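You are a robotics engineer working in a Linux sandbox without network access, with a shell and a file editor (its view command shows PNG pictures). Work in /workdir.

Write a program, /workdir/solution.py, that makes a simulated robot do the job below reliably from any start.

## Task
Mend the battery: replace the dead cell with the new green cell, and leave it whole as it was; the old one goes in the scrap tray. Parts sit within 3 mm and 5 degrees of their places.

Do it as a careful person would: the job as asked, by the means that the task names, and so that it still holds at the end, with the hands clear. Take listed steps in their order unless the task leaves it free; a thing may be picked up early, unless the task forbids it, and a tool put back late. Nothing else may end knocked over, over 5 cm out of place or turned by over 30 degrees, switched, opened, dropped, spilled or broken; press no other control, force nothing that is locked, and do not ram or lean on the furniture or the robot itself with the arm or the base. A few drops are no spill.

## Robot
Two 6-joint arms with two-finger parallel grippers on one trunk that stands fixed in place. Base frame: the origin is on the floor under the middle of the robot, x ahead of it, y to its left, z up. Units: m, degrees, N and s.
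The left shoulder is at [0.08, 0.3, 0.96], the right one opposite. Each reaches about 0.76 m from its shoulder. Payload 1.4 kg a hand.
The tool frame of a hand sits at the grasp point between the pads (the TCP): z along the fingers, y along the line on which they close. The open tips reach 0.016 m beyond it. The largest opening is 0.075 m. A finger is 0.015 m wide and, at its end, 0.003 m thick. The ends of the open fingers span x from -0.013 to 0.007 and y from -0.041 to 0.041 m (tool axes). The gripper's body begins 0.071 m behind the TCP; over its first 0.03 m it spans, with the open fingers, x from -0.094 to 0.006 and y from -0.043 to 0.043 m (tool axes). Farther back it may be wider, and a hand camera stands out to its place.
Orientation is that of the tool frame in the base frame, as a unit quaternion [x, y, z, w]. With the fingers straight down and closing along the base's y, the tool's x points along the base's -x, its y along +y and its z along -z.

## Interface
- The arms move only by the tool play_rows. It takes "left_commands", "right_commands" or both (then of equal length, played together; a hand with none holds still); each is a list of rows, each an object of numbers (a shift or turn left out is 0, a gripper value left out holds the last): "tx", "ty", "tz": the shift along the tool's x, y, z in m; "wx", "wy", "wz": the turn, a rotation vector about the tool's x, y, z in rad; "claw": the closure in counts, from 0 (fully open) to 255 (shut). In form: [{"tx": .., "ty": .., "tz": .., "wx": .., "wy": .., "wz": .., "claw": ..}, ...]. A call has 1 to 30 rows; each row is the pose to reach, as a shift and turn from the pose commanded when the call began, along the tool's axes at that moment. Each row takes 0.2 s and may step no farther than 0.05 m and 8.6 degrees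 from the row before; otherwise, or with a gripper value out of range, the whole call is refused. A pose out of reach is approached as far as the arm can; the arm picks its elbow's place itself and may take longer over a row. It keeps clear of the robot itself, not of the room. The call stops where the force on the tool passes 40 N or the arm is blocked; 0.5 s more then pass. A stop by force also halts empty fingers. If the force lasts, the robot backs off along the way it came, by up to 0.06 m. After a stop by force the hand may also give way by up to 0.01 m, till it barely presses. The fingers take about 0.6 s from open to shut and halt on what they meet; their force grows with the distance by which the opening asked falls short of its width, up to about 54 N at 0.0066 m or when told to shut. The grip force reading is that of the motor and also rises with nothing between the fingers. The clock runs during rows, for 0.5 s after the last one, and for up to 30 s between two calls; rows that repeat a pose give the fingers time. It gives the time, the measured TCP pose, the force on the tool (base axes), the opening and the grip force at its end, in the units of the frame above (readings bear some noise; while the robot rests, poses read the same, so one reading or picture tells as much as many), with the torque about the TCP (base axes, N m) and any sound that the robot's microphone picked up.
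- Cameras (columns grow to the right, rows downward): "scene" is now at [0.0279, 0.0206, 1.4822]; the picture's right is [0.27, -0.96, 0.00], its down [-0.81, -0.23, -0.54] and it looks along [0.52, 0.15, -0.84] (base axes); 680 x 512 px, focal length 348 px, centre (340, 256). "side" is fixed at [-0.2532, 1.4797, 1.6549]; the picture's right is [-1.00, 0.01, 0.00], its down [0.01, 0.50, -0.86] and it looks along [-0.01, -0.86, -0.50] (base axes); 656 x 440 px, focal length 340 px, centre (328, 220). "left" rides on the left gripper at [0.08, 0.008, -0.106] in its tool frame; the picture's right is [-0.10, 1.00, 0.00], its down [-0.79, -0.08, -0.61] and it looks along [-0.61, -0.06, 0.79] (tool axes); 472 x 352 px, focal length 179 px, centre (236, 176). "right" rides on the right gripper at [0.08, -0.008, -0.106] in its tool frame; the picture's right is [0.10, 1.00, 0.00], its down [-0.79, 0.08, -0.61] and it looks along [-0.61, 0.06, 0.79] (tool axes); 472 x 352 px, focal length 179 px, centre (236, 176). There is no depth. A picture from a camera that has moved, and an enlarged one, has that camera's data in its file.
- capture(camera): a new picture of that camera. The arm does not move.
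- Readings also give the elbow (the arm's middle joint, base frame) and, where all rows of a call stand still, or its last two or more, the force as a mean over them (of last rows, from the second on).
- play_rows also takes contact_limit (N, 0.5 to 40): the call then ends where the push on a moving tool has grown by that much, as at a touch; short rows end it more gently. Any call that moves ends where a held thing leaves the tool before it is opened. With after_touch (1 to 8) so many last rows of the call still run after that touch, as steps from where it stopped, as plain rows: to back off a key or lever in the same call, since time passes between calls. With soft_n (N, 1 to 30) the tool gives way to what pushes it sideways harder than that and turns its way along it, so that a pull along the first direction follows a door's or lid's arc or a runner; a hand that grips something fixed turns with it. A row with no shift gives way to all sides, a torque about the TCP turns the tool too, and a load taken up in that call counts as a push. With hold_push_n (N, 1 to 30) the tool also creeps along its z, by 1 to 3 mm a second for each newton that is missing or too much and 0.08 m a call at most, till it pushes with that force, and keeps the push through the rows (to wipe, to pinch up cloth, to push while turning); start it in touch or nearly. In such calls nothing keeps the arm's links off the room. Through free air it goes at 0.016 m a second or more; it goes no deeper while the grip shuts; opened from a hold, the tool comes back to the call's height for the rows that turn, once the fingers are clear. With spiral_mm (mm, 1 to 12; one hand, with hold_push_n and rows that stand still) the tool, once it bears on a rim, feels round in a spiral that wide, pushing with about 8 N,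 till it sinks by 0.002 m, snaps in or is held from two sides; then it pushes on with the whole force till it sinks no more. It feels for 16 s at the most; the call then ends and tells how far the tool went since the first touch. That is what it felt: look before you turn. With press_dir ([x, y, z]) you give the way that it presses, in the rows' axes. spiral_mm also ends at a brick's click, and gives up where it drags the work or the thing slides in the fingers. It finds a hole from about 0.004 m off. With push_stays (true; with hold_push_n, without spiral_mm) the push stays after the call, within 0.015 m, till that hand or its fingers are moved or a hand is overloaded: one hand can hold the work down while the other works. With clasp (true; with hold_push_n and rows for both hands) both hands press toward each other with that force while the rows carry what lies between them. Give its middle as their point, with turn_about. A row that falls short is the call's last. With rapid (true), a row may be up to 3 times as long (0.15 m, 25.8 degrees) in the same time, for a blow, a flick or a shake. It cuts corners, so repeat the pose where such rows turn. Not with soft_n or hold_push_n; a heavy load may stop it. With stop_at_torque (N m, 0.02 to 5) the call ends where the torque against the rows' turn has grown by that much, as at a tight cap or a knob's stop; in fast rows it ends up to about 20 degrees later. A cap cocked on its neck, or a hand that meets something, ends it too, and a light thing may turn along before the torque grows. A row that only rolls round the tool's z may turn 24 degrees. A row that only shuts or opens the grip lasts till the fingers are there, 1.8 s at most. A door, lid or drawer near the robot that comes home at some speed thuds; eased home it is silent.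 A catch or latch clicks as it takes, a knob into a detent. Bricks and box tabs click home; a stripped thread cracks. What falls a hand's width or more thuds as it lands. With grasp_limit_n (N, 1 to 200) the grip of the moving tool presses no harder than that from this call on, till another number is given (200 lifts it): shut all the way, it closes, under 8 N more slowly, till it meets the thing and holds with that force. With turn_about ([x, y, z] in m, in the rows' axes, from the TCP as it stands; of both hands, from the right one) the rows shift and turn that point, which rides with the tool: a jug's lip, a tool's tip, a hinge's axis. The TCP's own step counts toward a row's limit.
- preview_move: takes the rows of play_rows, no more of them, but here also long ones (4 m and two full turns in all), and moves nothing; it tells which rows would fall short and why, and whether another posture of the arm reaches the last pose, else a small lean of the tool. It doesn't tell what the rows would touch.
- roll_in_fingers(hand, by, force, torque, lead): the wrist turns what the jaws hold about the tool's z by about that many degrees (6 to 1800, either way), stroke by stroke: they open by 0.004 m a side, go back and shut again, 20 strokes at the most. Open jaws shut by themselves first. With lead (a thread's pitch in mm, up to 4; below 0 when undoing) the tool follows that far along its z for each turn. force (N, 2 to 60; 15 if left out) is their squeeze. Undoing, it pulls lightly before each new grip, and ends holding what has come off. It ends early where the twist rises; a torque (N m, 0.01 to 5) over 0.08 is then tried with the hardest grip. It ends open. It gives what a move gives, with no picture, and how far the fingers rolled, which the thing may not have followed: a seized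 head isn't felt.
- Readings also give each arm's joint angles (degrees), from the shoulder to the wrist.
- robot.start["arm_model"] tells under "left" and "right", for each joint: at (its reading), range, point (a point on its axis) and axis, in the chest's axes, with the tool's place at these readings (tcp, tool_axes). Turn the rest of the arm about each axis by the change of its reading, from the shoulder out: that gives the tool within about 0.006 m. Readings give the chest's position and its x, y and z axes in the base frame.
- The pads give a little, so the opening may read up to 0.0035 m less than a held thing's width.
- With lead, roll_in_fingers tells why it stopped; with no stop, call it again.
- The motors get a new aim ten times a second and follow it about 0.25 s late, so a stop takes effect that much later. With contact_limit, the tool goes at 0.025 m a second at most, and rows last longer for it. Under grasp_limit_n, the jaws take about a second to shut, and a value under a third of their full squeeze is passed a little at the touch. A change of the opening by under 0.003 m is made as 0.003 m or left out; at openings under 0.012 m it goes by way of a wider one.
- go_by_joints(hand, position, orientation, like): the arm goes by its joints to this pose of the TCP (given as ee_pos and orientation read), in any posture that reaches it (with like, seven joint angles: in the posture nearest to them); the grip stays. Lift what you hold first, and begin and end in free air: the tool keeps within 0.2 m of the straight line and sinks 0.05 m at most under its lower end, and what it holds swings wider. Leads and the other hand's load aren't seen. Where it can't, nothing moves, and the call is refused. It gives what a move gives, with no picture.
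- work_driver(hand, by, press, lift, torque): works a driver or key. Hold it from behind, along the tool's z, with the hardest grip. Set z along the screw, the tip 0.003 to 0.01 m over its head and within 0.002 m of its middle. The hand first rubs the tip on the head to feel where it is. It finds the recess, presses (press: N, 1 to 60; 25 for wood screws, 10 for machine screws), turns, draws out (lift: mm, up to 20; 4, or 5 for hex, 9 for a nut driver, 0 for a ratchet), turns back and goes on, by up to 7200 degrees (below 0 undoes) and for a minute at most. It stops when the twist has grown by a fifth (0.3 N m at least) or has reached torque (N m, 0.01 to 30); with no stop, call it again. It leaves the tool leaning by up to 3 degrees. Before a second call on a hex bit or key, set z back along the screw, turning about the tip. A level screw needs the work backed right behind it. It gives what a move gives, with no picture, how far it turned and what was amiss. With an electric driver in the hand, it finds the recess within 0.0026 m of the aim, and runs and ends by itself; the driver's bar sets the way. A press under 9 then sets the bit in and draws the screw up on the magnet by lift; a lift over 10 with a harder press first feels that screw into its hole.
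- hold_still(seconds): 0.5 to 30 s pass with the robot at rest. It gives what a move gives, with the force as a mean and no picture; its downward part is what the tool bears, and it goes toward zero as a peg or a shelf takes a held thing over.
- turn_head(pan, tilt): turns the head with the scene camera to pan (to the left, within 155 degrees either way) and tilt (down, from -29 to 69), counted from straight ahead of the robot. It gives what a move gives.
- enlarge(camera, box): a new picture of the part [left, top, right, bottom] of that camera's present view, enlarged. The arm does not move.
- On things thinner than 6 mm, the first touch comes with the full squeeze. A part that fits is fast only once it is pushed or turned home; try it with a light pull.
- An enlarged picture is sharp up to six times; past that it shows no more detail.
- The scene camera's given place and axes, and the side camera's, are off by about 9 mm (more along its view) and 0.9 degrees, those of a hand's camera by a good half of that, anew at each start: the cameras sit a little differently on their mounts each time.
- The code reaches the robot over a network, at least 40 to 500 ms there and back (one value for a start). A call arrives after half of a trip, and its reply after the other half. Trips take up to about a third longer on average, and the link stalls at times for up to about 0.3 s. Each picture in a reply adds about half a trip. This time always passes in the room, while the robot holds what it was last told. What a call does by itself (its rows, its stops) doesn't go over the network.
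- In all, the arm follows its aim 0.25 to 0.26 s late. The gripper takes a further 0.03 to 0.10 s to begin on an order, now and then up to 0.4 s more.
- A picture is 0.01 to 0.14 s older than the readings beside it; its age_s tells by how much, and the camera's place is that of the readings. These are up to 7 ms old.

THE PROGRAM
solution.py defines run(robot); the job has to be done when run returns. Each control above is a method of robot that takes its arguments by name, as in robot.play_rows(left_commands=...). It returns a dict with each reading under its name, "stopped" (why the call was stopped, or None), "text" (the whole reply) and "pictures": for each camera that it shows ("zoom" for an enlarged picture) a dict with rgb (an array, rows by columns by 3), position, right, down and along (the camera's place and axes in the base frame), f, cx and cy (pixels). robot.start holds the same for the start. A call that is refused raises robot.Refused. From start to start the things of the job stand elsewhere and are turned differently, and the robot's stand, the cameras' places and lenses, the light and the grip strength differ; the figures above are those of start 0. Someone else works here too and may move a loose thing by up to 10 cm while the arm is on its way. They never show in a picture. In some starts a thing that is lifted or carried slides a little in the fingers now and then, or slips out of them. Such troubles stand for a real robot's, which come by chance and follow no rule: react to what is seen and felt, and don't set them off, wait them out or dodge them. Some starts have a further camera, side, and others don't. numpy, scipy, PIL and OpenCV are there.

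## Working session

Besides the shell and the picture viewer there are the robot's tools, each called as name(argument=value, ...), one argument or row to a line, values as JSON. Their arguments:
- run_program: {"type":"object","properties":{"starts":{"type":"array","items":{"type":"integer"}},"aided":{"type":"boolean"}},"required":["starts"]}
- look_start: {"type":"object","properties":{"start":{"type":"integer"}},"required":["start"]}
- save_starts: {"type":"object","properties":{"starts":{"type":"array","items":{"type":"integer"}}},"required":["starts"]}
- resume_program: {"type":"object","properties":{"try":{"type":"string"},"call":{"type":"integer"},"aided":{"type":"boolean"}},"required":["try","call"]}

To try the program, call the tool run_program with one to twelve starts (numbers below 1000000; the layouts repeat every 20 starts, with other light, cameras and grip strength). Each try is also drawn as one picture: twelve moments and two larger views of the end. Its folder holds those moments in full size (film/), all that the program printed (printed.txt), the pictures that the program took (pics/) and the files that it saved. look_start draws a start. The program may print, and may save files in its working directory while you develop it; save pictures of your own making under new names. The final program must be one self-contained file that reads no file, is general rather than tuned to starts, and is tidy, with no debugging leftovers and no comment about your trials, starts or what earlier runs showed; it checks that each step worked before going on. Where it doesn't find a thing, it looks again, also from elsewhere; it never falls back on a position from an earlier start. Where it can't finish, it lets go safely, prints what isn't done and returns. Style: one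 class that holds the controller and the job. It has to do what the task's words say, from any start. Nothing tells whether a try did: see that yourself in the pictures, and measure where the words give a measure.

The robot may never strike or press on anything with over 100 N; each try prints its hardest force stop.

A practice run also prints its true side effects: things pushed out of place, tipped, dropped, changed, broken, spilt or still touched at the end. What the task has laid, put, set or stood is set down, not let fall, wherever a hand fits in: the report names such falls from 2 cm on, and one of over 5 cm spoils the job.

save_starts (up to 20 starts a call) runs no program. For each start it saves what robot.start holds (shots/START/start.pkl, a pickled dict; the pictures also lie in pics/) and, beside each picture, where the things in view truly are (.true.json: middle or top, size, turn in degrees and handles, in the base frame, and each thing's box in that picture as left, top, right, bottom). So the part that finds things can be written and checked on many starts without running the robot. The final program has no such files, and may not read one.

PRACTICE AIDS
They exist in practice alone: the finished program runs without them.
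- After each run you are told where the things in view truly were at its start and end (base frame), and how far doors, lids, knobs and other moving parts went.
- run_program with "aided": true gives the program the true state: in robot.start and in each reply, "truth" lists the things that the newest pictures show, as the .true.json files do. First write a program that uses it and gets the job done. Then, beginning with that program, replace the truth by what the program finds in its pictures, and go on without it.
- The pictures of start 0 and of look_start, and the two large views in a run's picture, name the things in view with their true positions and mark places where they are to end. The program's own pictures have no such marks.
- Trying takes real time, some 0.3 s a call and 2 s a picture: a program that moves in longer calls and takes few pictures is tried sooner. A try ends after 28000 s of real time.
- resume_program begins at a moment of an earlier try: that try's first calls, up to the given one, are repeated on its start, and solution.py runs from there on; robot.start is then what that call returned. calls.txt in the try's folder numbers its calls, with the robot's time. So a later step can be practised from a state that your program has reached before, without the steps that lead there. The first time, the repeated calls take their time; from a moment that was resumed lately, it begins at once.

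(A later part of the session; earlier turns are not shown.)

```bash
cd /workdir && wc -l src/*.py && cat src/a_head.py
```

```text
  487 src/a_head.py
  398 src/b_core.py
  163 src/c_plan.py
  160 src/d_move.py
  209 src/e_job.py
 1417 total
"""Mends the battery: takes off its cover and clamp strip, swaps the dead cell for the new one and closes it again.

Every thing is a few coloured solids whose outlines are fitted to the pictures. One Kalman filter holds the places
of the things together with the errors of the cameras and the arms, so each look also calibrates the robot. Grasps,
places to put things and the ways between them are chosen on a height map of the bench, made from the same pictures.
"""
from itertools import combinations, product
from types import SimpleNamespace

import cv2
import numpy as np
from scipy.ndimage import distance_transform_edt
from scipy.spatial import ConvexHull
from scipy.spatial.transform import Rotation as Rot

TABLE_Z = 0.74
UP = np.array([0.0, 0.0, 1.0])
# ANY stands for a mirror or an unknown background: whatever differs from its neighbour. OTHER only hides things.
BENCH, BLACK, WHITE, GREEN, RED, BROWN, PINK, GREY, ANY, OTHER = range(10)
BENCH_RGB = np.array([100.0, 123.0, 144.0])
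# Per colour: mean and spread of log(R/G) and of log(B/G), then the range of brightness.
COLOURS = {BENCH: (-0.21, 0.07, 0.16, 0.07, 0.42, 1.5), BLACK: (0.02, 0.16, -0.03, 0.19, 0.0, 0.62),
           WHITE: (0.0, 0.07, -0.02, 0.08, 0.85, 9.0), GREEN: (-0.65, 0.36, -0.55, 0.30, 0.2, 2.2),
           RED: (1.2, 0.5, -0.08, 0.2, 0.25, 1.7), BROWN: (0.42, 0.17, -0.62, 0.30, 0.25, 1.7),
           PINK: (0.36, 0.13, 0.11, 0.08, 0.5, 2.0), GREY: (0.0, 0.1, 0.0, 0.12, 0.0, 0.9)}


# ---------------------------------------------------------------- geometry

def unit(v):
    return np.asarray(v, float) / np.linalg.norm(v, axis=-1, keepdims=True)


def turn(vector):
    return Rot.from_rotvec(vector).as_matrix()


def turn_of(R):
    return Rot.from_matrix(R).as_rotvec()


def about_z(degrees):
    return turn(np.multiply.outer(np.radians(degrees), UP))


def yaw_of(R):
    return np.degrees(np.arctan2(R[..., 1, 0], R[..., 0, 0]))


def wrap(degrees):
    return (degrees + 180.0) % 360.0 - 180.0


def skew(v):
    return np.cross(np.eye(3), v)


def poise(heading=0.0, lean=0.0, side=0.0):
    """Tool axes from above, its camera behind it as seen along the heading, the fingers tipped ahead and to the left."""
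    angles = np.stack(np.broadcast_arrays(heading, side, -np.asarray(lean)), -1)
    return Rot.from_euler("ZXY", angles, degrees=True).as_matrix() @ np.diag([-1.0, 1.0, -1.0])


# ---------------------------------------------------------------- shapes, given in mm

def hull(corners, colour, bevel=0.0):
    """A convex solid from its corners, grown by a rounded bevel."""
    corners = np.array(corners, float) / 1000.0
    shape = ConvexHull(corners)
    normals, creases = shape.equations[:, :3], []
    for i, neighbours in enumerate(shape.neighbors):
        for k, j in enumerate(neighbours):
            if j > i and normals[i] @ normals[j] < 0.9999:
                creases.append((*corners[np.delete(shape.simplices[i], k)], normals[i], normals[j]))
    planes = np.unique(shape.equations.round(7), axis=0) - [0, 0, 0, bevel / 1000.0]
    return SimpleNamespace(corners=corners, planes=planes, creases=creases, radius=bevel / 1000.0, colour=colour,
                           axis=None)


def box(x, y, z, colour, bevel=0.0):
    solid = hull(list(product(*[(min(span) + bevel, max(span) - bevel) for span in (x, y, z)])), colour, bevel)
    solid.corners = np.array(list(product(x, y, z))) / 1000.0
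    return solid


def rod(x, radius, colour):
    """A cylinder round the x axis."""
    axis = np.array([[x[0], 0, 0], [x[1], 0, 0]]) / 1000.0
    corners = np.array(list(product(x, (-radius, radius), (-radius, radius)))) / 1000.0
    planes = np.array([[-1, 0, 0, axis[0, 0]], [1, 0, 0, -axis[1, 0]]])
    return SimpleNamespace(corners=corners, planes=planes, creases=[], radius=radius / 1000.0, colour=colour, axis=axis)


def cell_shape(colour):
    """A cell about its middle; the red band marks its +x end, and the other end is bare metal."""
    return [rod((-32, 22.8), 9.25, colour), rod((22.8, 31.4), 9.25, RED), rod((31.4, 31.5), 9.2, colour),
            rod((-32.2, -32), 7.3, ANY)]


def shell_shape():
    """The shell about the middle of its underside, the connector toward +x: base, connector, board and end posts."""
    solids = [box((-124, 124), (-25, 25), (0, 8), BLACK, 1.2), box((120, 154.4), (-17, 17), (0, 16), BLACK, 1.4),
              box((-100, 100), (10.2, 21), (8, 9.5), GREEN)]
    for end in (-1, 1):
        solids.append(box((107.5 * end, 116 * end), (-14.5, 5.5), (8, 26.5), BLACK))
        solids.append(box((114 * end, 116 * end), (-14.5, 5.5), (26.5, 31), BLACK))
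    return solids


def strip_shape():
    """The clamp strip about the middle of its underside: the part of the blade that shows white, and the handle."""
    return [box((-113.3, 113.3), (-7, 7), (1.5, 3.1), WHITE, 0.3), box((-35.2, 35.2), (-6.2, 6.2), (3, 12.2), WHITE, 0.7)]


def cover_shape():
    """The cover about the middle of its rim, and its label."""
    return [box((-124, 124), (-25, 25), (0, 36), BLACK, 1.2), box((-75.2, 75.2), (-17.2, 17.2), (36, 36.1), WHITE)]


def tray_shape():
    """The tray about the middle of its underside: its floor, and its wall piece by piece."""
    ring = [(58.8, 35.5), (53, 41.3), (-53, 41.3), (-58.8, 35.5), (-58.8, -35.5), (-53, -41.3), (53, -41.3), (58.8, -35.5)]
    walls = [hull([(x * inward, y * inward, z) for x, y in pair for inward in (1, 0.96) for z in (1.2, 23.8)], RED, 1.2)
             for pair in zip(ring, ring[1:] + ring[:1])]
    return [box((-56, 56), (-38.5, 38.5), (0, 4), RED)] + walls


def finger_shape(width):
    """Both fingers in the tool's axes, at an opening given in m."""
    tip = [(x, y, 16) for x in (-3.5, 6.2) for y in (0, 2.6)]
    knuckle = [(-11.6, 0, 9), (6.6, 7.1, -10.5), (6.6, 0, -10.5)]
    root = [(5.7, 0, -56), (5.7, 26.9, -56), (-60.3, 0, -62), (-60.3, 8, -62)]
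    return [hull([(x, side * (500 * width + y), z) for x, y, z in knuckle + rest], GREY)
            for side in (-1, 1) for rest in (tip, root)]


def hand_shape():
    """The gripper's body, the wrist and the camera on its stalk, in the tool's axes."""
    return [box((-96, 10), (-46, 46), (-104, -54), OTHER), box((-115, -8), (-36, 36), (-250, -100), OTHER),
            box((-20, 94), (-22, 22), (-135, -110), OTHER)]


def trunk_shape():
    """The plate that the arms stand on, and their feet, in the base frame."""
    return [box((-70, 160), (-430, 430), (800, 862), OTHER)] + [box((15, 105), (y - 45, y + 45), (862, 1000), OTHER)
                                                                for y in (-300, 300)]


def points_of(solids):
    return np.vstack([solid.corners for solid in solids])


def corners_of(bodies):
    return np.vstack([body.p + points_of(body.solids) @ body.R.T for body in bodies])


def cloud_of(solids, step):
    """Points about that far apart all over some solids, their corners among them."""
    points = np.vstack([np.linspace(a, b, 2 + int(np.linalg.norm(a - b) / step))
                        for solid in solids for a, b in combinations(solid.corners, 2)])
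    return np.vstack([points_of(solids), points[np.unique((points / step).round(), axis=0, return_index=True)[1]]])


def hand_cloud(width):
    """Points all over the hand and its camera, at an opening given in m."""
    camera = box((73, 103), (-22, 22), (-130, -100), OTHER)
    return np.vstack([cloud_of(finger_shape(width), 0.012), cloud_of(hand_shape() + [camera], 0.035)])


# ---------------------------------------------------------------- pictures

def bench_gain(rgb):
    """Gains that give the bench top its standard colour, or None where too little of it shows."""
    pixels = cv2.blur(rgb, (3, 3))[::2, ::2].reshape(-1, 3).astype(float)
    r, g, b = pixels.T
    blue = (b > 1.1 * r) & (g > 1.06 * r) & (b > 0.98 * g) & (b < 1.9 * r) & (g > 55)
    return BENCH_RGB / np.median(pixels[blue], 0) if blue.mean() > 0.04 else None


def likeness(rgb):
    """How well balanced pixels match each colour, from 0 to 1, along a new last axis."""
    r, g, b = np.moveaxis(rgb + 4.0, -1, 0)
    u, v, light = np.log(r / g), np.log(b / g), (r + g + b - 12.0) / BENCH_RGB.sum()
    out = np.zeros(rgb.shape[:-1] + (OTHER + 1,), np.float32)
    for colour, (u0, du, v0, dv, dim, bright) in COLOURS.items():
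        far = ((u - u0) / du) ** 2 + ((v - v0) / dv) ** 2
        out[..., colour] = np.clip(np.minimum(light - dim, bright - light) / 0.12 + 0.5, 0, 1) / (1 + (far / 3) ** 3)
    out[..., BLACK] = np.maximum(out[..., BLACK], np.clip((0.3 - light) / 0.08, 0, 1))
    out[..., GREY] = np.maximum(out[..., GREY], out[..., BLACK])
    out[..., WHITE] = np.maximum(out[..., WHITE], np.clip((np.minimum(np.minimum(r, g), b) - 185) / 20, 0, 1))
    return out


def project(view, points):
    local = (np.asarray(points) - view.camera.p) @ view.camera.R
    return view.centre + view.f * local[..., :2] / np.maximum(local[..., 2:], 1e-3)


def rays(view, pixels):
    flat = (np.asarray(pixels, float) - view.centre) / view.f
    return unit(np.concatenate([flat, np.ones(flat.shape[:-1] + (1,))], -1) @ view.camera.R.T)


def inside(view, pixels, margin=0):
    return ((pixels >= margin) & (pixels <= view.size - 1 - margin)).all(-1)


def sample(image, pixels):
    flat = np.asarray(pixels, np.float32).reshape(len(pixels), -1, 2)
    out = cv2.remap(image, flat[..., 0], flat[..., 1], cv2.INTER_LINEAR, borderMode=cv2.BORDER_REPLICATE)
    return out.reshape(np.shape(pixels)[:-1] + image.shape[2:])


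def bench_grid(centre, half, step, height):
    """Level points round a centre; the first index runs along x, the second along y."""
    ticks = np.arange(-round(half / step), round(half / step) + 1) * step
    x, y = np.meshgrid(centre[0] + ticks, centre[1] + ticks, indexing="ij")
    return np.stack([x, y, np.full_like(x, height)], -1)


def cast(origin, ways, bodies):
    """Distance and colour of what each ray meets first; past the bodies lies the bench."""
    depth, colour = np.full(len(ways), 9.0), np.full(len(ways), BENCH)
    for body in bodies:
        start, all_ways = (origin - body.p) @ body.R, ways @ body.R
        for solid in body.solids:
            middle = solid.corners.mean(0)
            size = np.linalg.norm(solid.corners - middle, axis=1).max()
            close = np.flatnonzero((middle - start) @ (middle - start) - (all_ways @ (middle - start)) ** 2 < size ** 2)
            way = all_ways[close]
            rate = solid.planes[:, :3] @ way.T
            meet = -(solid.planes[:, :3] @ start + solid.planes[:, 3])[:, None] / np.where(rate == 0, 1e-12, rate)
            near, far = np.where(rate < 0, meet, -9.0).max(0), np.where(rate >= 0, meet, 9.0).min(0)
            if solid.axis is not None:
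                square, half = (way[:, 1:] ** 2).sum(1) + 1e-12, way[:, 1:] @ start[1:]
                chord = np.sqrt(np.maximum(half ** 2 - square * (start[1:] @ start[1:] - solid.radius ** 2), 0))
                near, far = np.maximum(near, (-half - chord) / square), np.minimum(far, (chord - half) / square)
            hit = (near < far) & (near > 0) & (near < depth[close])
            depth[close[hit]], colour[close[hit]] = near[hit], solid.colour
    return depth, colour


def outline(solid, eye, step):
    """Points and tangents along the outline of a solid as seen from the eye, in its body's axes."""
    points, tangents = [np.zeros((0, 3))], [np.zeros((0, 3))]
    lines = [(a, b, m + n) for a, b, m, n in solid.creases
             if ((eye - a) @ m > solid.radius) != ((eye - a) @ n > solid.radius)]
    if solid.axis is not None:
        angle = np.linspace(0, 2 * np.pi, int(np.clip(9 * solid.radius / step, 10, 36)), endpoint=False)
        ring = np.stack([0 * angle, np.cos(angle), np.sin(angle)], 1)
        for end, sign in zip(solid.axis, (-1, 1)):
            lines.append((*solid.axis, sign * np.cross([1, 0, 0], eye - end)))
            points.append(end + ring * solid.radius)
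            tangents.append(np.cross([1, 0, 0], ring))
    for a, b, outward in lines:
        length, along = np.linalg.norm(b - a), unit(b - a)
        count = int(np.clip(length / step, 1, 60))
        sight = eye - a - along * ((eye - a) @ along)
        side = unit(np.cross(along, sight))
        slant = min(solid.radius / np.linalg.norm(sight), 1.0)
        bulge = solid.radius * (side * np.sign(side @ outward) * np.sqrt(1 - slant ** 2) + unit(sight) * slant)
        points.append(a + bulge + np.outer((np.arange(count) + 0.7) / (count + 0.4), b - a))
        tangents.append(np.tile(along, (count, 1)))
    return np.vstack(points), np.vstack(tangents)


def expected_edge(view, body, scene, bench):
    """The points of a body's outline that should show between two colours; bench marks the bench on the map."""
    eye, finger = view.camera.p, body.solids[0].colour == GREY
    scale = view.f / np.linalg.norm(body.p - eye)
    parts = [outline(solid, (eye - body.p) @ body.R, 7 / scale) for solid in body.solids if solid.colour != OTHER]
    local, tangent = (np.vstack(column) for column in zip(*parts))
    world = body.p + local @ body.R.T
    pixel = project(view, world)
    along = project(view, world + 1e-4 * tangent @ body.R.T) - pixel
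    keep = inside(view, pixel, 5) & (np.linalg.norm(along, axis=1) > 1e-4)
    local, world, pixel, normal = local[keep], world[keep], pixel[keep], unit(along[keep])[:, ::-1] * [1, -1]
    across = pixel[:, None] + normal[:, None] * np.array([-3.5, -1.8, 0, 1.8, 3.5])[:, None]
    ways = rays(view, across)
    depth, colour = (a.reshape(-1, 5) for a in cast(eye, ways.reshape(-1, 3), scene))
    ground = eye + ways[:, 2] * (TABLE_Z - eye[2]) / np.minimum(ways[:, 2, 2:], -1e-3)
    unknown = (colour == BENCH) & (finger | ~bench[map_index(ground)])[:, None]
    colour[unknown] = ANY
    keep = ((depth[:, 2] > np.linalg.norm(world - eye, axis=1) - 0.003) & (colour != OTHER).all(1)
            & (colour[:, 0] == colour[:, 1]) & (colour[:, 3] == colour[:, 4]) & (colour[:, 1] != colour[:, 3])
            & ((colour == GREY).any(1) == finger) & ~np.isin(colour, (GREY, BLACK)).all(1))
    return SimpleNamespace(view=view, body=body, scale=scale, local=local[keep], pixel=pixel[keep], normal=normal[keep],
                           sides=colour[keep][:, [1, 3]], doubtful=unknown[keep].any(1))


def find_edge(edge, distance):
    """Looks across each expected point, up to that distance in m, for the step between its two colours."""
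    edge.reach = reach = int(np.clip(distance * edge.scale, 2, 60))
    offsets, rows = np.arange(-reach - 4, reach + 5), np.arange(len(edge.pixel))
    spots = edge.pixel[:, None] + edge.normal[:, None] * offsets[:, None]
    along = edge.normal[:, None, ::-1] * [1, -1]
    profile = sum(sample(edge.view.rgb, spots + k * along) for k in (-1.5, 0, 1.5)) / 3
    like = likeness(profile)
    shaded = (edge.sides != BLACK).all(1)
    like[shaded, :, BENCH] = like[shaded][..., [BENCH, GREY]].max(2)
    like[..., ANY] = 1 - like[rows, :, edge.sides.min(1)]
    before, after = (cv2.blur(like[rows, :, colours], (3, 1)) for colours in edge.sides.T)
    match = np.minimum(before[:, 1:-7], after[:, 7:-1])
    slope = np.linalg.norm(profile[:, 5:-3] - profile[:, 3:-5], axis=2)
    best = np.argmax(match * slope * (1 - 0.3 * (offsets[4:-4] / reach) ** 2), 1)
    window = profile[rows[:, None], best[:, None] + np.arange(1, 8)]
    step = window[:, 5:].mean(1) - window[:, :2].mean(1)
    rise = np.maximum((np.diff(window, axis=1) * step[:, None]).sum(2), 0)
    rise = np.maximum(rise - 0.2 * rise.max(1, keepdims=True), 0)
    shift = offsets[4:-4][best] + rise @ (np.arange(6) - 2.5) / (rise.sum(1) + 1e-9)
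    edge.found = edge.pixel + edge.normal * shift[:, None]
    edge.good = (match[rows, best] > 0.45) & (slope[rows, best] > 14) & inside(edge.view, edge.found, 3)
    return edge


def misfit(edge):
    """Per point: the error in pixels, its noise, and how it grows with a shift and turn of the body in its axes."""
    view, body = edge.view, edge.body
    world = body.p + edge.local @ body.R.T
    seen = (world - view.camera.p) @ view.camera.R
    slope = np.c_[edge.normal, -(edge.normal * seen[:, :2]).sum(1) / seen[:, 2]] * view.f / seen[:, 2:]
    slope = slope @ view.camera.R.T @ body.R
    error = ((project(view, world) - edge.found) * edge.normal).sum(1)
    return error, np.hypot(1.0, 0.0006 * view.f / seen[:, 2]), np.c_[slope, np.cross(edge.local, slope)]


def twist_of(frame):
    """Turns a shift and turn in a frame's axes into a twist about the base frame's origin."""
    return np.block([[frame.R, skew(frame.p) @ frame.R], [np.zeros((3, 3)), frame.R]])


def colour_map(view, grid, step):
    """The likeness of each colour at the points of a grid."""
    blur = 0.4 * step * view.f / np.linalg.norm(grid.mean((0, 1)) - view.camera.p)
    return likeness(sample(cv2.GaussianBlur(view.rgb, (0, 0), max(blur, 0.3)), project(view, grid)))


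def match_on_bench(view, parts, others, centre, radius, yaws):
    """The likeliest places of a thing, made of these parts, that lies on the bench: (score, middle, yaw), best first."""
    root, eye = parts[0], view.camera.p
    corners = np.vstack([(part.p + points_of(part.solids) @ part.R.T - root.p) @ root.R for part in parts])
    size = np.linalg.norm(corners[:, :2], axis=1).max()
    step, height = max(0.002, size / 40), TABLE_Z + 0.6 * np.ptp(corners[:, 2])
    patch = bench_grid(centre, size + np.ptp(corners[:, 2]) * 0.7 + 4 * step, step, height)
    grid = bench_grid(centre, step * (len(patch) // 2 + round(radius / step)), step, height)
    like = colour_map(view, grid, step)
    hidden = cast(eye, unit(grid - eye).reshape(-1, 3), others)[1].reshape(grid.shape[:2]) != BENCH
    like[hidden | ~inside(view, project(view, grid))] = 0.3
    ways, found = unit(patch - eye).reshape(-1, 3), []
    for yaw in yaws:
        at, R = np.r_[centre[:2], TABLE_Z - corners[:, 2].min()], about_z(yaw) @ root.R.T
        ghosts = [SimpleNamespace(p=at + R @ (part.p - root.p), R=R @ part.R, solids=part.solids) for part in parts]
        colour = cast(eye, ways, ghosts)[1].reshape(patch.shape[:2])
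        away = distance_transform_edt(colour == BENCH)
        colour[(away > 0) & ((away < 1.5) | (away > 4))] = OTHER
        masks = {c: (colour == c).astype(np.float32) for c in set(np.unique(colour)) - {ANY, OTHER}}
        weights = {c: min(mask.sum(), 400.0) ** 0.3 for c, mask in masks.items()}
        score = sum(cv2.matchTemplate(np.ascontiguousarray(like[..., c]), mask, cv2.TM_CCORR) * weights[c] / mask.sum()
                    for c, mask in masks.items()) / sum(weights.values())
        spot = np.unravel_index(np.argmax(score), score.shape)
        found.append((score[spot], at + np.r_[(np.array(spot) - len(score) // 2) * step, 0], yaw))
    return sorted(found, key=lambda entry: -entry[0])


# ---------------------------------------------------------------- the map of the bench

MAP_STEP = 0.004
MAP = bench_grid((0.45, 0.15), 0.5, MAP_STEP, TABLE_Z)
TALLEST, LOW, SHEET_SLOPE = 0.3, 0.016, 2.2


def map_index(points):
    index = np.clip(((points[..., :2] - MAP[0, 0, :2]) / MAP_STEP).round().astype(int), 0, len(MAP) - 1)
    return index[..., 0], index[..., 1]


def covered(shape, pixels):
    """A mask of the convex hull of some pixels."""
    outer = cv2.convexHull(np.clip(pixels, -9999, 9999).round().astype(np.int32))
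    return cv2.fillConvexPoly(np.zeros(shape, np.uint8), outer, 1) > 0


def shadow_of(points):
    """The part of the map that lies under the convex hull of some points."""
    return covered(MAP.shape[:2], np.stack(map_index(points)[::-1], -1))


def widen(image, radius):
    disc = cv2.getStructuringElement(cv2.MORPH_ELLIPSE, (2 * round(radius) + 1,) * 2)
    return cv2.dilate(image.astype(np.float32), disc)


def silhouette(view, bodies):
    mask = np.zeros(view.rgb.shape[:2], bool)
    for corners in [body.p + solid.corners @ body.R.T for body in bodies for solid in body.solids]:
        if ((corners - view.camera.p) @ view.camera.R[:, 2]).min() > 0.02:
            mask |= covered(mask.shape, project(view, corners))
    return mask


def clutter_in(view, things, trunk):
    """How high things other than these can stand on the map, going by one view.

    A spot in the air is free where the bench or a known thing shows behind it. Pink plates are low, as is what lies
    right by the trunk, and large white sheets lean back from their feet.
    """
    like, eye = likeness(cv2.blur(view.rgb, (3, 3))), view.camera.p
    scale = view.f / (eye[2] - TABLE_Z)
    clear = (like[..., BENCH] > 0.3) | (widen(silhouette(view, things), 2 + 0.005 * scale) > 0)
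    low = widen((like[..., PINK] > 0.5) | silhouette(view, [trunk]), 2 + 0.004 * scale) > 0
    tops = cv2.medianBlur(np.where(clear, 0.0, np.where(low, LOW, TALLEST)).astype(np.float32), 5)
    sheet = cv2.GaussianBlur(like[..., WHITE] * ~clear, (0, 0), 0.015 * scale)

    def seen(image, points, otherwise):
        pixels = project(view, points)
        return np.where(inside(view, pixels), sample(image, pixels), otherwise)

    heights, away = np.full(MAP.shape[:2], TALLEST), unit((MAP - eye) * [1, 1, 0] + 1e-9)
    for level in np.r_[np.arange(0.27, 0.03, -0.015), 0.024, LOW, 0.008, 0.0]:
        free = seen(tops, MAP + level * UP, TALLEST) < level + 0.001
        free |= (seen(sheet, MAP + level * UP, 0) > 0.5) & (seen(tops, MAP - away * level / SHEET_SLOPE, TALLEST) < 0.001)
        heights[free] = level
    return np.where(heights > 0, widen(heights, 2), 0)


def headroom(maps, cloud, p, R):
    """Per height map and pose of a cloud of points: how far it keeps above what the map shows."""
    points = p[:, None] + cloud @ np.swapaxes(R, 1, 2)
    index = map_index(points)
    return np.array([(points[..., 2] - TABLE_Z - heights[index]).min(1) for heights in maps])


# ---------------------------------------------------------------- arms

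def chain_of(model, chest):
    """An arm's joints; the elbow is kept bent, since a stretched arm is hard to control."""
    used = np.linalg.norm(model["axis"], axis=1) > 0.5
    limits = np.radians(model["range"])[used].T
    limits[0, 2] = np.radians(28)
    return SimpleNamespace(used=used, at=np.radians(model["at"])[used], limits=limits,
                           points=np.array(model["point"])[used] + chest, axes=unit(np.array(model["axis"])[used]),
                           p=np.array(model["tcp"]) + chest, R=turn(turn_of(np.array(model["tool_axes"]).T)))


def forward(chain, angles):
    """The tool's place and axes at these joint angles (one set or many), with the joints' places and axes."""
    R = np.broadcast_to(np.eye(3), angles.shape[:-1] + (3, 3))
    shift, points, axes = np.zeros(R.shape[:-1]), [], []
    for point, axis, angle in zip(chain.points, chain.axes, np.moveaxis(angles - chain.at, -1, 0)):
        points.append(R @ point + shift)
        axes.append(R @ axis)
        R = R @ turn(np.multiply.outer(angle, axis))
        shift = points[-1] - R @ point
    return R @ chain.p + shift, R @ chain.R, np.stack(points, -2), np.stack(axes, -2)


def inverse(chain, p, R, seed=None):
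    """Joint angles for tool poses (one or many), and how far in m they fall short. The place counts before the turn."""
    low, high = chain.limits if seed is None else (seed - 1, seed + 1)
    if seed is None:
        way, known = p - chain.points[0], chain.p - chain.points[0]
        seed = np.tile(np.radians([0.0, 40.0, 75.0, 50.0, 90.0, 0.0]), p.shape[:-1] + (1,))
        seed[..., 0] = chain.at[0] + chain.axes[0, 2] * (np.arctan2(way[..., 1], way[..., 0]) - np.arctan2(known[1], known[0]))
    angles = seed
    for _ in range(25):
        at, axes_now, points, axes = forward(chain, angles)
        error = np.concatenate([p - at, 0.1 * turn_of(R @ np.swapaxes(axes_now, -1, -2))], -1)
        if np.abs(error).max(initial=0) < 1e-6:
            break
        slope = np.concatenate([np.cross(axes, at[..., None, :] - points), 0.1 * axes], -1)
        for _ in range(2):
            change = np.linalg.solve(slope @ np.swapaxes(slope, -1, -2) + 2e-5 * np.eye(6), slope @ error[..., None])[..., 0]
            slope[angles == np.where(change > 0, high, low)] = 0
        angles = np.clip(angles + change / np.maximum(1.0, np.abs(change).max(-1, keepdims=True) / 0.35), low, high)
    return angles, np.linalg.norm(error, axis=-1)


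def limbs_of(chain, angles):
    """Rough bodies for the upper arm, the forearm and the wrist."""
    _, _, points, axes = forward(chain, angles)
    return [SimpleNamespace(p=a, R=np.c_[unit(b - a), axes[1], np.cross(unit(b - a), axes[1])],
                            solids=[box((-45, 1000 * np.linalg.norm(b - a) + 45), (-42, 42), depth, OTHER)])
            for a, b, depth in zip(points[1:], points[2:], ((-45, 45), (-35, 90), (-45, 45)))]


def claw_for(opening):
    return int(round(255 * np.clip(1 - opening / 0.075, 0, 1)))
```

```bash
cd /workdir && cat src/b_core.py
```

```text
# ---------------------------------------------------------------- the job

# How far a frame may be from where it is thought to be: three shifts in mm, three turns in degrees.
FIXED = (0.02, 0.02, 0.02, 0.01, 0.01, 0.01)
SEATED = (0.3, 0.3, 0.2, 0.2, 0.1, 0.15)
LYING = (15, 15, 0.2, 0.1, 0.1, 6)
PROPPED = (15, 15, 3, 0.1, 5, 8)
NUDGED = (3, 3, 0, 0, 0, 1.5)
HELD = (4, 1, 3, 2, 5, 1.5)
SLID = (1, 0, 1, 0.2, 1.5, 0.2)
LOOSE = (3, 3, 3, 3, 2, 2)
FALLEN = (8, 8, 5, 8, 5, 8)
SLACK = (1.2, 1.2, 1.2, 0.5, 0.5, 0.5)
PICTURE_BIAS = (0.15, 0.15, 0.15, 0.08, 0.08, 0.08)
# Where the parts sit in the shell, and where the right hand holds it down: on top of the connector.
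COVER_SEAT = (0.0, 0.0, 0.008)
STRIP_SEAT = (0.0, -0.0045, 0.0265)
CELL_SEATS = [(x, -0.0045, 0.0172) for x in (-0.07, 0.0, 0.07)]
PRESS_SPOT = (0.139, 0.0, 0.018)
# How the parts are handled. rest: the height of the origin when lying; waist: that of the grasp over the origin;
# pinch: how far past the TCP that point lies; opening and breadth: the fingers' gap before and in the grasp;
# hover: the height from which the part goes straight into its seat; pull: where along it, and at what lean, it comes off.
COVER = dict(rest=0.0, waist=0.021, pinch=0.004, opening=0.075, breadth=0.05, hover=0.009, pull=(0.06, 30))
STRIP = dict(rest=0.0, waist=0.008, pinch=0.011, opening=0.032, breadth=0.0125, hover=0.008, pull=(0.015, 18))
CELL = dict(rest=0.00925, waist=0.0, pinch=0.012, opening=0.032, breadth=0.0185, hover=0.016, pull=None)
TRAY_INSIDE = np.array([0.055, 0.0375])
# The hands' poses out of the way, and the left hand's when it searches the bench.
PARKS = {"left": (np.array([0.22, 0.44, 0.97]), poise(20)), "right": (np.array([0.24, -0.18, 0.96]), poise(10))}
LOOKOUTS = [(np.array([0.3, y, 0.95]), poise(heading)) for y, heading in ((0.2, 70), (0.3, 0), (0.1, -30))]
FAIR_SCORE = 0.5


def variance(spread):
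    return np.r_[np.array(spread[:3]) / 1000.0, np.radians(spread[3:])] ** 2


class BatteryMender:
    """The controller and the job. A step that does not work raises RuntimeError."""

    def __init__(self, robot):
        self.robot, self.reading, self.sounds = robot, robot.start, ""
        self.frames, self.things, self.cov = [], [], np.zeros((0, 0))
        self.trunk = SimpleNamespace(p=np.zeros(3), R=np.eye(3), solids=trunk_shape())
        self.clutter, self.bench = np.full(MAP.shape[:2], TALLEST), np.ones(MAP.shape[:2], bool)
        self.neck = self.add(None, FIXED)
        self.cameras = {"scene": self.add(self.neck, (7, 7, 9, 0.7, 0.7, 0.7))}
        self.lenses = dict(robot.start["pictures"])
        self.gains = dict.fromkeys(self.lenses, np.ones(3))
        self.neck.at, self.neck.axes = self.camera_pose(self.lenses["scene"])
        self.left, self.right = self.arms = [self.add_arm(hand) for hand in ("left", "right")]
        self.shell = self.add_thing("battery", shell_shape(), rest=0.0)
        self.cover = self.add_thing("cover", cover_shape(), COVER_SEAT, **COVER)
        self.strip = self.add_thing("clamp strip", strip_shape(), STRIP_SEAT, **STRIP)
        self.cells = [self.add_thing("cell", cell_shape(GREEN), seat, **CELL) for seat in CELL_SEATS]
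        self.new_cell = self.add_thing("new cell", cell_shape(GREEN), **CELL)
        self.tray = self.add_thing("scrap tray", tray_shape(), rest=0.0)
        self.dead_cell = self.home = None
        self.note(robot.start)

    # ------------------------------------------------------------ what is known, and how well

    def add(self, parent, spread, solids=(), at=(0, 0, 0), axes=np.eye(3), chain=None):
        """A new frame, whose place in its parent's axes (with a chain: whose joints' errors) the filter estimates."""
        first = len(self.cov)
        frame = SimpleNamespace(slot=slice(first, first + 6), parent=parent, at=np.array(at, float), axes=axes,
                                solids=list(solids), chain=chain, errors=np.zeros(6))
        self.frames.append(frame)
        self.cov = np.pad(self.cov, (0, 6))
        self.cov[frame.slot, frame.slot] = np.diag(np.radians(spread) ** 2 if chain else variance(spread))
        return frame

    def add_thing(self, name, solids, seat=None, **handling):
        """A thing that lies somewhere on the bench, or a part that sits in its seat in the shell."""
        thing = self.add(self.shell, SEATED, solids, seat) if seat else self.add(None, LYING, solids)
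        vars(thing).update(handling, name=name, known=bool(seat), seen=bool(seat), fast=bool(seat),
                           seat=(thing.at, thing.axes))
        self.things.append(thing)
        return thing

    def add_arm(self, hand):
        chain = chain_of(self.reading["arm_model"][hand], np.array(self.reading["chest position"]))
        base = self.add(None, (4, 4, 4, 0.01, 0.01, 0.01))
        joints = self.add(base, (0.6, 0.6, 0.7, 2.5, 2.5, 2.5), chain=chain)
        tool = self.add(joints, SLACK, hand_shape())
        fingers = self.add(tool, FIXED)
        (p, R), (eye, axes) = self.tool_reading(hand), self.camera_pose(self.lenses[hand])
        mount = (eye - p) @ R, R.T @ axes
        self.cameras[hand] = self.add(tool, (4.5, 4.5, 4.5, 0.45, 0.45, 0.45), (), *mount)
        return SimpleNamespace(hand=hand, chain=chain, base=base, joints=joints, tool=tool, fingers=fingers, p=p, R=R,
                               mount=mount, aligned=False, grasp=None)

    @staticmethod
    def camera_pose(picture):
        return np.array(picture["position"]), turn(turn_of(np.stack([picture[k] for k in ("right", "down", "along")], 1)))

    def tool_reading(self, hand):
        return np.array(self.reading[hand + "_ee_pos"]), Rot.from_quat(self.reading[hand + "_orientation"]).as_matrix()

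    def note(self, reply):
        """Takes in a call's readings. What was learnt about an arm's slack fades as the arm moves."""
        self.reading = {**self.reading, **reply}
        self.sounds += str(reply.get("heard") or "")
        for arm in self.arms:
            p, R = self.tool_reading(arm.hand)
            keep = np.exp(-np.linalg.norm(p - arm.p) / 0.15 - np.linalg.norm(turn_of(R @ arm.R.T)))
            slot, arm.p, arm.R = arm.tool.slot, p, R
            arm.tool.at, arm.tool.axes = keep * arm.tool.at, turn(keep * turn_of(arm.tool.axes))
            self.cov[slot] *= keep
            self.cov[:, slot] *= keep
            self.cov[slot, slot] += np.diag(variance(SLACK)) * (1 - keep ** 2)
            seed = np.radians(self.reading[arm.hand + "_joint angles"])[arm.chain.used]
            arm.joints.angles = inverse(arm.chain, p, R, seed)[0]
            arm.width = self.reading[arm.hand + "_width"]
            arm.fingers.solids = finger_shape(arm.width)
        self.update()
        return reply

    def update(self):
        """Works out each frame's pose in the base frame (p, R), and how the filter's state moves it (J)."""
        world = SimpleNamespace(p=np.zeros(3), R=np.eye(3), J=np.zeros((6, len(self.cov))))
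        for frame in sorted(self.frames, key=lambda f: len(self.lineage(f))):
            parent = frame.parent or world
            frame.J = parent.J.copy()
            if frame.chain:
                frame.at, frame.axes, points, axes = forward(frame.chain, frame.angles + frame.errors)
                frame.J[:, frame.slot] = twist_of(parent) @ np.c_[np.cross(points, axes), axes].T
            frame.p, frame.R = parent.p + parent.R @ frame.at, parent.R @ frame.axes
            if not frame.chain:
                frame.J[:, frame.slot] = twist_of(frame)

    def lineage(self, frame):
        return [frame] + self.lineage(frame.parent) if frame else []

    def parts_of(self, thing):
        """The thing and all that sits in it."""
        return [thing] + [part for part in self.things if part.parent is thing]

    def whole_of(self, thing):
        return self.shell if thing.parent is self.shell else thing

    def holder_of(self, thing):
        return next((arm for arm in self.arms if thing.parent is arm.tool), None)

    def load_of(self, arm):
        return next((thing for thing in self.things if thing.parent is arm.tool), None)

    def seat_of(self, part, above=0.0):
        return self.shell.p + self.shell.R @ part.seat[0] + above * UP, self.shell.R @ part.seat[1]

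    def off_seat(self, part):
        """How far each end of a part is from its place, in the shell's axes."""
        (p, R), ends = self.seat_of(part), np.outer([-1, 1], [points_of(part.solids)[:, 0].max(), 0, 0])
        return (part.p - p + ends @ (part.R - R).T) @ self.shell.R

    def put(self, thing, parent, p, R, spread):
        """Gives a thing a new parent and a new pose in the base frame, and forgets what was known of the old one."""
        thing.parent = parent
        thing.at, thing.axes = ((p - parent.p) @ parent.R, parent.R.T @ R) if parent else (p, R)
        self.cov[thing.slot] = self.cov[:, thing.slot] = 0
        self.cov[thing.slot, thing.slot] = np.diag(variance(spread))
        self.update()

    def lay(self, thing, p, yaw):
        """Takes a thing to lie there on the bench; a cell may be propped on something low."""
        self.put(thing, None, np.r_[p[:2], TABLE_Z + thing.rest], about_z(yaw), PROPPED if thing.rest else LYING)

    def nudge(self, change):
        for frame in self.frames:
            own = change[frame.slot]
            if frame.chain:
                frame.errors = frame.errors + own
            else:
                frame.at, frame.axes = frame.at + frame.axes @ own[:3], frame.axes @ turn(own[3:])
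        self.update()

    def snapshot(self):
        return self.cov.copy(), [dict(vars(frame)) for frame in self.frames]

    def restore(self, snapshot):
        self.cov = snapshot[0].copy()
        for frame, state in zip(self.frames, snapshot[1]):
            vars(frame).update(state)

    # ------------------------------------------------------------ seeing

    def known_things(self):
        return [thing for thing in self.things if thing.known and self.whole_of(thing).known]

    def scene(self):
        return self.known_things() + [self.trunk] + [part for arm in self.arms for part in
                                                     [arm.tool, arm.fingers] + limbs_of(arm.chain, arm.joints.angles)]

    def shoot(self, camera, points=None):
        """A view from that camera, enlarged round these points if any are given."""
        lens, frame = self.lenses[camera], self.cameras[camera]
        size = np.array(lens["rgb"].shape[1::-1], float)
        if points is None:
            picture = self.note(self.robot.capture(camera=camera))["pictures"][camera]
        else:
            whole = SimpleNamespace(camera=frame, f=lens["f"], centre=np.array([lens["cx"], lens["cy"]]))
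            pixels = np.clip(project(whole, points), 0, size)
            pad = 0.04 * lens["f"] / np.linalg.norm(np.mean(points, 0) - frame.p)
            half = size * np.clip(((np.ptp(pixels, axis=0) + pad) / size).max(), 1 / 6, 1) / 2
            middle = np.clip((pixels.min(0) + pixels.max(0)) / 2, half, size - half)
            corners = np.r_[middle - half, middle + half].round().astype(int).tolist()
            picture = self.note(self.robot.enlarge(camera=camera, box=corners))["pictures"]["zoom"]
        eye, axes = self.camera_pose(picture)
        if camera == "scene":
            self.neck.at, self.neck.axes = eye, axes
            self.update()
        else:
            at, mounted = getattr(self, camera).mount
            R = axes @ mounted.T
            self.note({camera + "_ee_pos": eye - R @ at, camera + "_orientation": Rot.from_matrix(R).as_quat()})
        gain = bench_gain(picture["rgb"])
        self.gains[camera] = self.gains[camera] if gain is None else gain
        rgb = (picture["rgb"] * self.gains[camera]).astype(np.float32)
        return SimpleNamespace(rgb=rgb, camera=frame, f=picture["f"], size=np.array(rgb.shape[1::-1]),
                               centre=np.array([picture["cx"], picture["cy"]]) - 0.5)

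    def fit(self, views, things, reach, guess=None):
        """Corrects the filter till the things' outlines lie on the edges in the views, looking that far in m for them.

        A guess is a change of the state from which to begin. Returns the edges, each point marked as found or not.
        """
        stiffness, moved = np.linalg.inv(self.cov), np.zeros(len(self.cov)) if guess is None else guess.copy()
        self.nudge(moved)
        bodies = [body for body in self.things if body in things or body.parent in things]
        for distance in (reach, reach / 2, max(reach / 4, 0.002)):
            scene = self.scene()
            edges = [expected_edge(view, body, scene, self.bench) for view in views
                     for body in bodies + [arm.fingers for arm in self.arms if arm.tool is view.camera.parent]]
            edges = [find_edge(edge, distance) for edge in edges if len(edge.pixel)]
            for softness in (0.6, 0.35, 0.2, 0.1):
                matrix, pull = stiffness.copy(), stiffness @ moved
                for edge in edges:
                    error, noise, rows = misfit(edge)
                    weight = edge.good / noise ** 2 / (1 + (error / np.maximum(softness * edge.reach, 0.6 * noise)) ** 2) ** 2
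                    firm = rows.T @ (rows * weight[:, None])
                    ease = np.linalg.inv(np.eye(6) + firm * variance(PICTURE_BIAS))
                    link = np.linalg.solve(twist_of(edge.body), edge.body.J - edge.view.camera.J)
                    matrix += link.T @ ease @ firm @ link
                    pull += link.T @ ease @ rows.T @ (weight * error)
                change = -np.linalg.solve(matrix, pull)
                self.nudge(change)
                moved += change
        self.cov = np.linalg.inv((matrix + matrix.T) / 2)
        for edge in edges:
            error, noise, rows = misfit(edge)
            edge.good &= np.abs(error) < 2 * noise
            edge.across = np.abs(rows[:, 0]) > np.abs(rows[:, 1])
            edge.telling = edge.good | ~edge.doubtful
        return edges

    def score(self, thing, edges, trust=0):
        """The share of a thing's expected outline that was found; the edges that run across it count for half.

        So many points are taken on trust, which lets a thing pass that is hidden.
        """
        counts = np.zeros((2, 2))
        for edge in edges:
            if edge.body in self.parts_of(thing):
                np.add.at(counts, (edge.across.astype(int), edge.good.astype(int)), edge.telling)
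        return np.sqrt(np.prod((counts[:, 1] + [0, 1] + trust) / (counts.sum(1) + [1, 2] + trust)))

    def views_of(self, things, arm=None):
        return [self.shoot("scene", corners_of(things))] + ([self.shoot(arm.hand)] if arm else [])

    def missing_in(self, views, things):
        """Fits the things in the views, and returns those that do not show where they should."""
        before, fits = self.snapshot(), []
        for reach, doubt, favour in ((0.004, 1, 0.04), (0.012, 9, 0.0)):
            for thing in things:
                spread = SLID if self.holder_of(thing) else FIXED if thing.parent else NUDGED
                self.cov[thing.slot, thing.slot] += doubt * np.diag(variance(spread))
            edges = self.fit(views, things, reach)
            fits.append((favour, np.array([self.score(thing, edges, trust=3) for thing in things]), self.snapshot()))
            self.restore(before)
        _, scores, state = max(fits, key=lambda fit: fit[0] + np.log(fit[1]).sum())
        missing = [thing for thing, score in zip(things, scores) if score < FAIR_SCORE]
        if not missing:
            self.restore(state)
            return []
        rest = [thing for thing in things if thing not in missing]
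        return missing + (self.missing_in(views, rest) if rest else [])

    @staticmethod
    def report(missing):
        for thing in missing:
            thing.known = False
        if missing:
            raise RuntimeError(f"the {missing[0].name} is not where it should be")

    def look(self, things, arm=None):
        """Fits the things in new pictures from the head and that arm's hand, and checks that they are there."""
        views = self.views_of(things, arm)
        self.report(self.missing_in(views, things))
        return views

    def look_round(self, arm=None):
        """Checks that nobody has moved what lies on the bench, and fits what the hand holds as well as it shows."""
        things = [thing for thing in self.known_things() if thing.parent is not self.shell]
        self.report([thing for thing in self.missing_in(self.views_of(things, arm), things) if not self.holder_of(thing)])

    def align_eye(self, arm, thing):
        """The first look of a hand's camera, when the arm may still be degrees off: the thing is searched for."""
        view, yaw = self.shoot(arm.hand), yaw_of(thing.R)
        _, middle, seen = match_on_bench(view, self.parts_of(thing), [arm.tool, arm.fingers], thing.p, 0.055,
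                                         yaw + np.arange(-12, 13, 3))[0]
        link = np.linalg.solve(twist_of(thing), thing.J - view.camera.J)[[0, 1, 5]]
        off = np.r_[((middle - thing.p) @ thing.R)[:2], np.radians(seen - yaw)]
        before = self.snapshot()
        edges = self.fit([view], [thing], 0.012, self.cov @ link.T @ np.linalg.solve(link @ self.cov @ link.T, off))
        if self.score(thing, edges) < FAIR_SCORE:
            self.restore(before)
            self.report([thing])
        arm.aligned = True

    def search(self, thing, camera, centre, radius):
        """Looks for a thing within a radius round a spot on the bench, and tells whether it was found."""
        thing.known = False
        view = self.shoot(camera, bench_grid(centre, radius, radius, TABLE_Z).reshape(-1, 3) if camera == "scene" else None)
        length, breadth = points_of(thing.solids).max(0)[:2]
        span = 90 if thing in (self.cover, self.strip, self.tray) else 180
        yaws = yaw_of(thing.R) + np.arange(-span, span, min(np.degrees(breadth / length), 10))
        others = [body for body in self.scene() if body is not self.tray or thing is not self.dead_cell]
        guesses = match_on_bench(view, self.parts_of(thing), others, centre, radius, yaws)
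        before, tried, found = self.snapshot(), [], []
        for match, p, yaw in guesses:
            if match < max(0.4, guesses[0][0] - 0.15) or len(tried) == 4:
                break
            if all(np.linalg.norm(p - q) > 0.02 or abs(wrap(yaw - other)) > 30 for q, other in tried):
                tried.append((p, yaw))
                self.lay(thing, p, yaw)
                thing.known = thing.seen = True
                score = self.score(thing, self.fit([self.shoot(camera, corners_of([thing]))], [thing], 0.012))
                if score > FAIR_SCORE:
                    found.append((match + score, self.snapshot()))
                self.restore(before)
        if found:
            self.restore(max(found, key=lambda entry: entry[0])[1])
        return thing.known

    def search_shell(self, part, arm):
        """Looks for a part that may have fallen on the shell: in its seat, or below where it was last."""
        if part in (self.shell, self.tray) or np.linalg.norm((part.p - self.shell.p)[:2]) > 0.13:
            return False
        views, before, found = self.views_of([self.shell, part], arm), self.snapshot(), []
        p, R = self.seat_of(part)
        for pose in [(p, R)] + [(np.r_[part.p[:2], p[2] + above], part.R) for above in (0.002, 0.016)]:
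            self.put(part, self.shell, *pose, FALLEN)
            part.known = True
            found.append((self.score(part, self.fit(views, [self.shell], 0.012)), self.snapshot()))
            self.restore(before)
        score, state = max(found, key=lambda entry: entry[0])
        if score > FAIR_SCORE + 0.1:
            self.restore(state)
        return part.known

    def find(self, thing):
        """Searches for a thing: round its last place, then all over the bench with the arms away, then from elsewhere."""
        near = [arm for arm in self.arms if arm.aligned and not self.parked(arm)]
        if thing.seen and (self.search_shell(thing, near[0] if near else None) or any(
                self.search(thing, camera, thing.p, 0.13) for camera in ["scene"] + [arm.hand for arm in near])):
            return
        self.park(*self.arms)
        if self.search(thing, "scene", MAP.mean((0, 1)), 0.33):
            return
        for p, R in LOOKOUTS:
            self.travel(self.left, p, R)
            if self.search(thing, "left", p - 0.06 * R[:, 0], 0.2) or self.search(thing, "scene", MAP.mean((0, 1)), 0.45):
                return
        raise RuntimeError(f"the {thing.name} cannot be found")

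    def sort_cells(self, views):
        """Tells the dead cell from the green ones by its colour, and which way each cell's red band points."""
        ring = [(y, z) for y in (-0.005, 0, 0.005) for z in (-0.002, 0.005)]

        def share(cell, along, colour):
            points, shares = cell.p + np.array([(x, *rest) for x in along for rest in ring]) @ cell.R.T, []
            for view in views:
                pixels = project(view, points)
                met = cast(view.camera.p, unit(points - view.camera.p), self.scene())[1]
                shares += list(likeness(sample(view.rgb, pixels))[inside(view, pixels) & np.isin(met, (GREEN, RED, BROWN)), colour])
            return np.mean(shares) if shares else 0.5

        greens = np.array([share(cell, np.linspace(-0.018, 0.018, 9), GREEN) for cell in self.cells])
        if greens.min() > 0.4 * np.median(greens):
            raise RuntimeError("no cell looks dead")
        for cell in self.cells:
            if share(cell, [-0.029, -0.027, -0.025], RED) > share(cell, [0.025, 0.027, 0.029], RED) + 0.3:
                cell.seat = (cell.seat[0], cell.seat[1] @ about_z(180))
                self.put(cell, self.shell, *self.seat_of(cell), SEATED)
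        self.dead_cell = self.cells[np.argmin(greens)]
        self.dead_cell.name, self.dead_cell.solids = "dead cell", cell_shape(BROWN)
        self.new_cell.seat = self.dead_cell.seat
```

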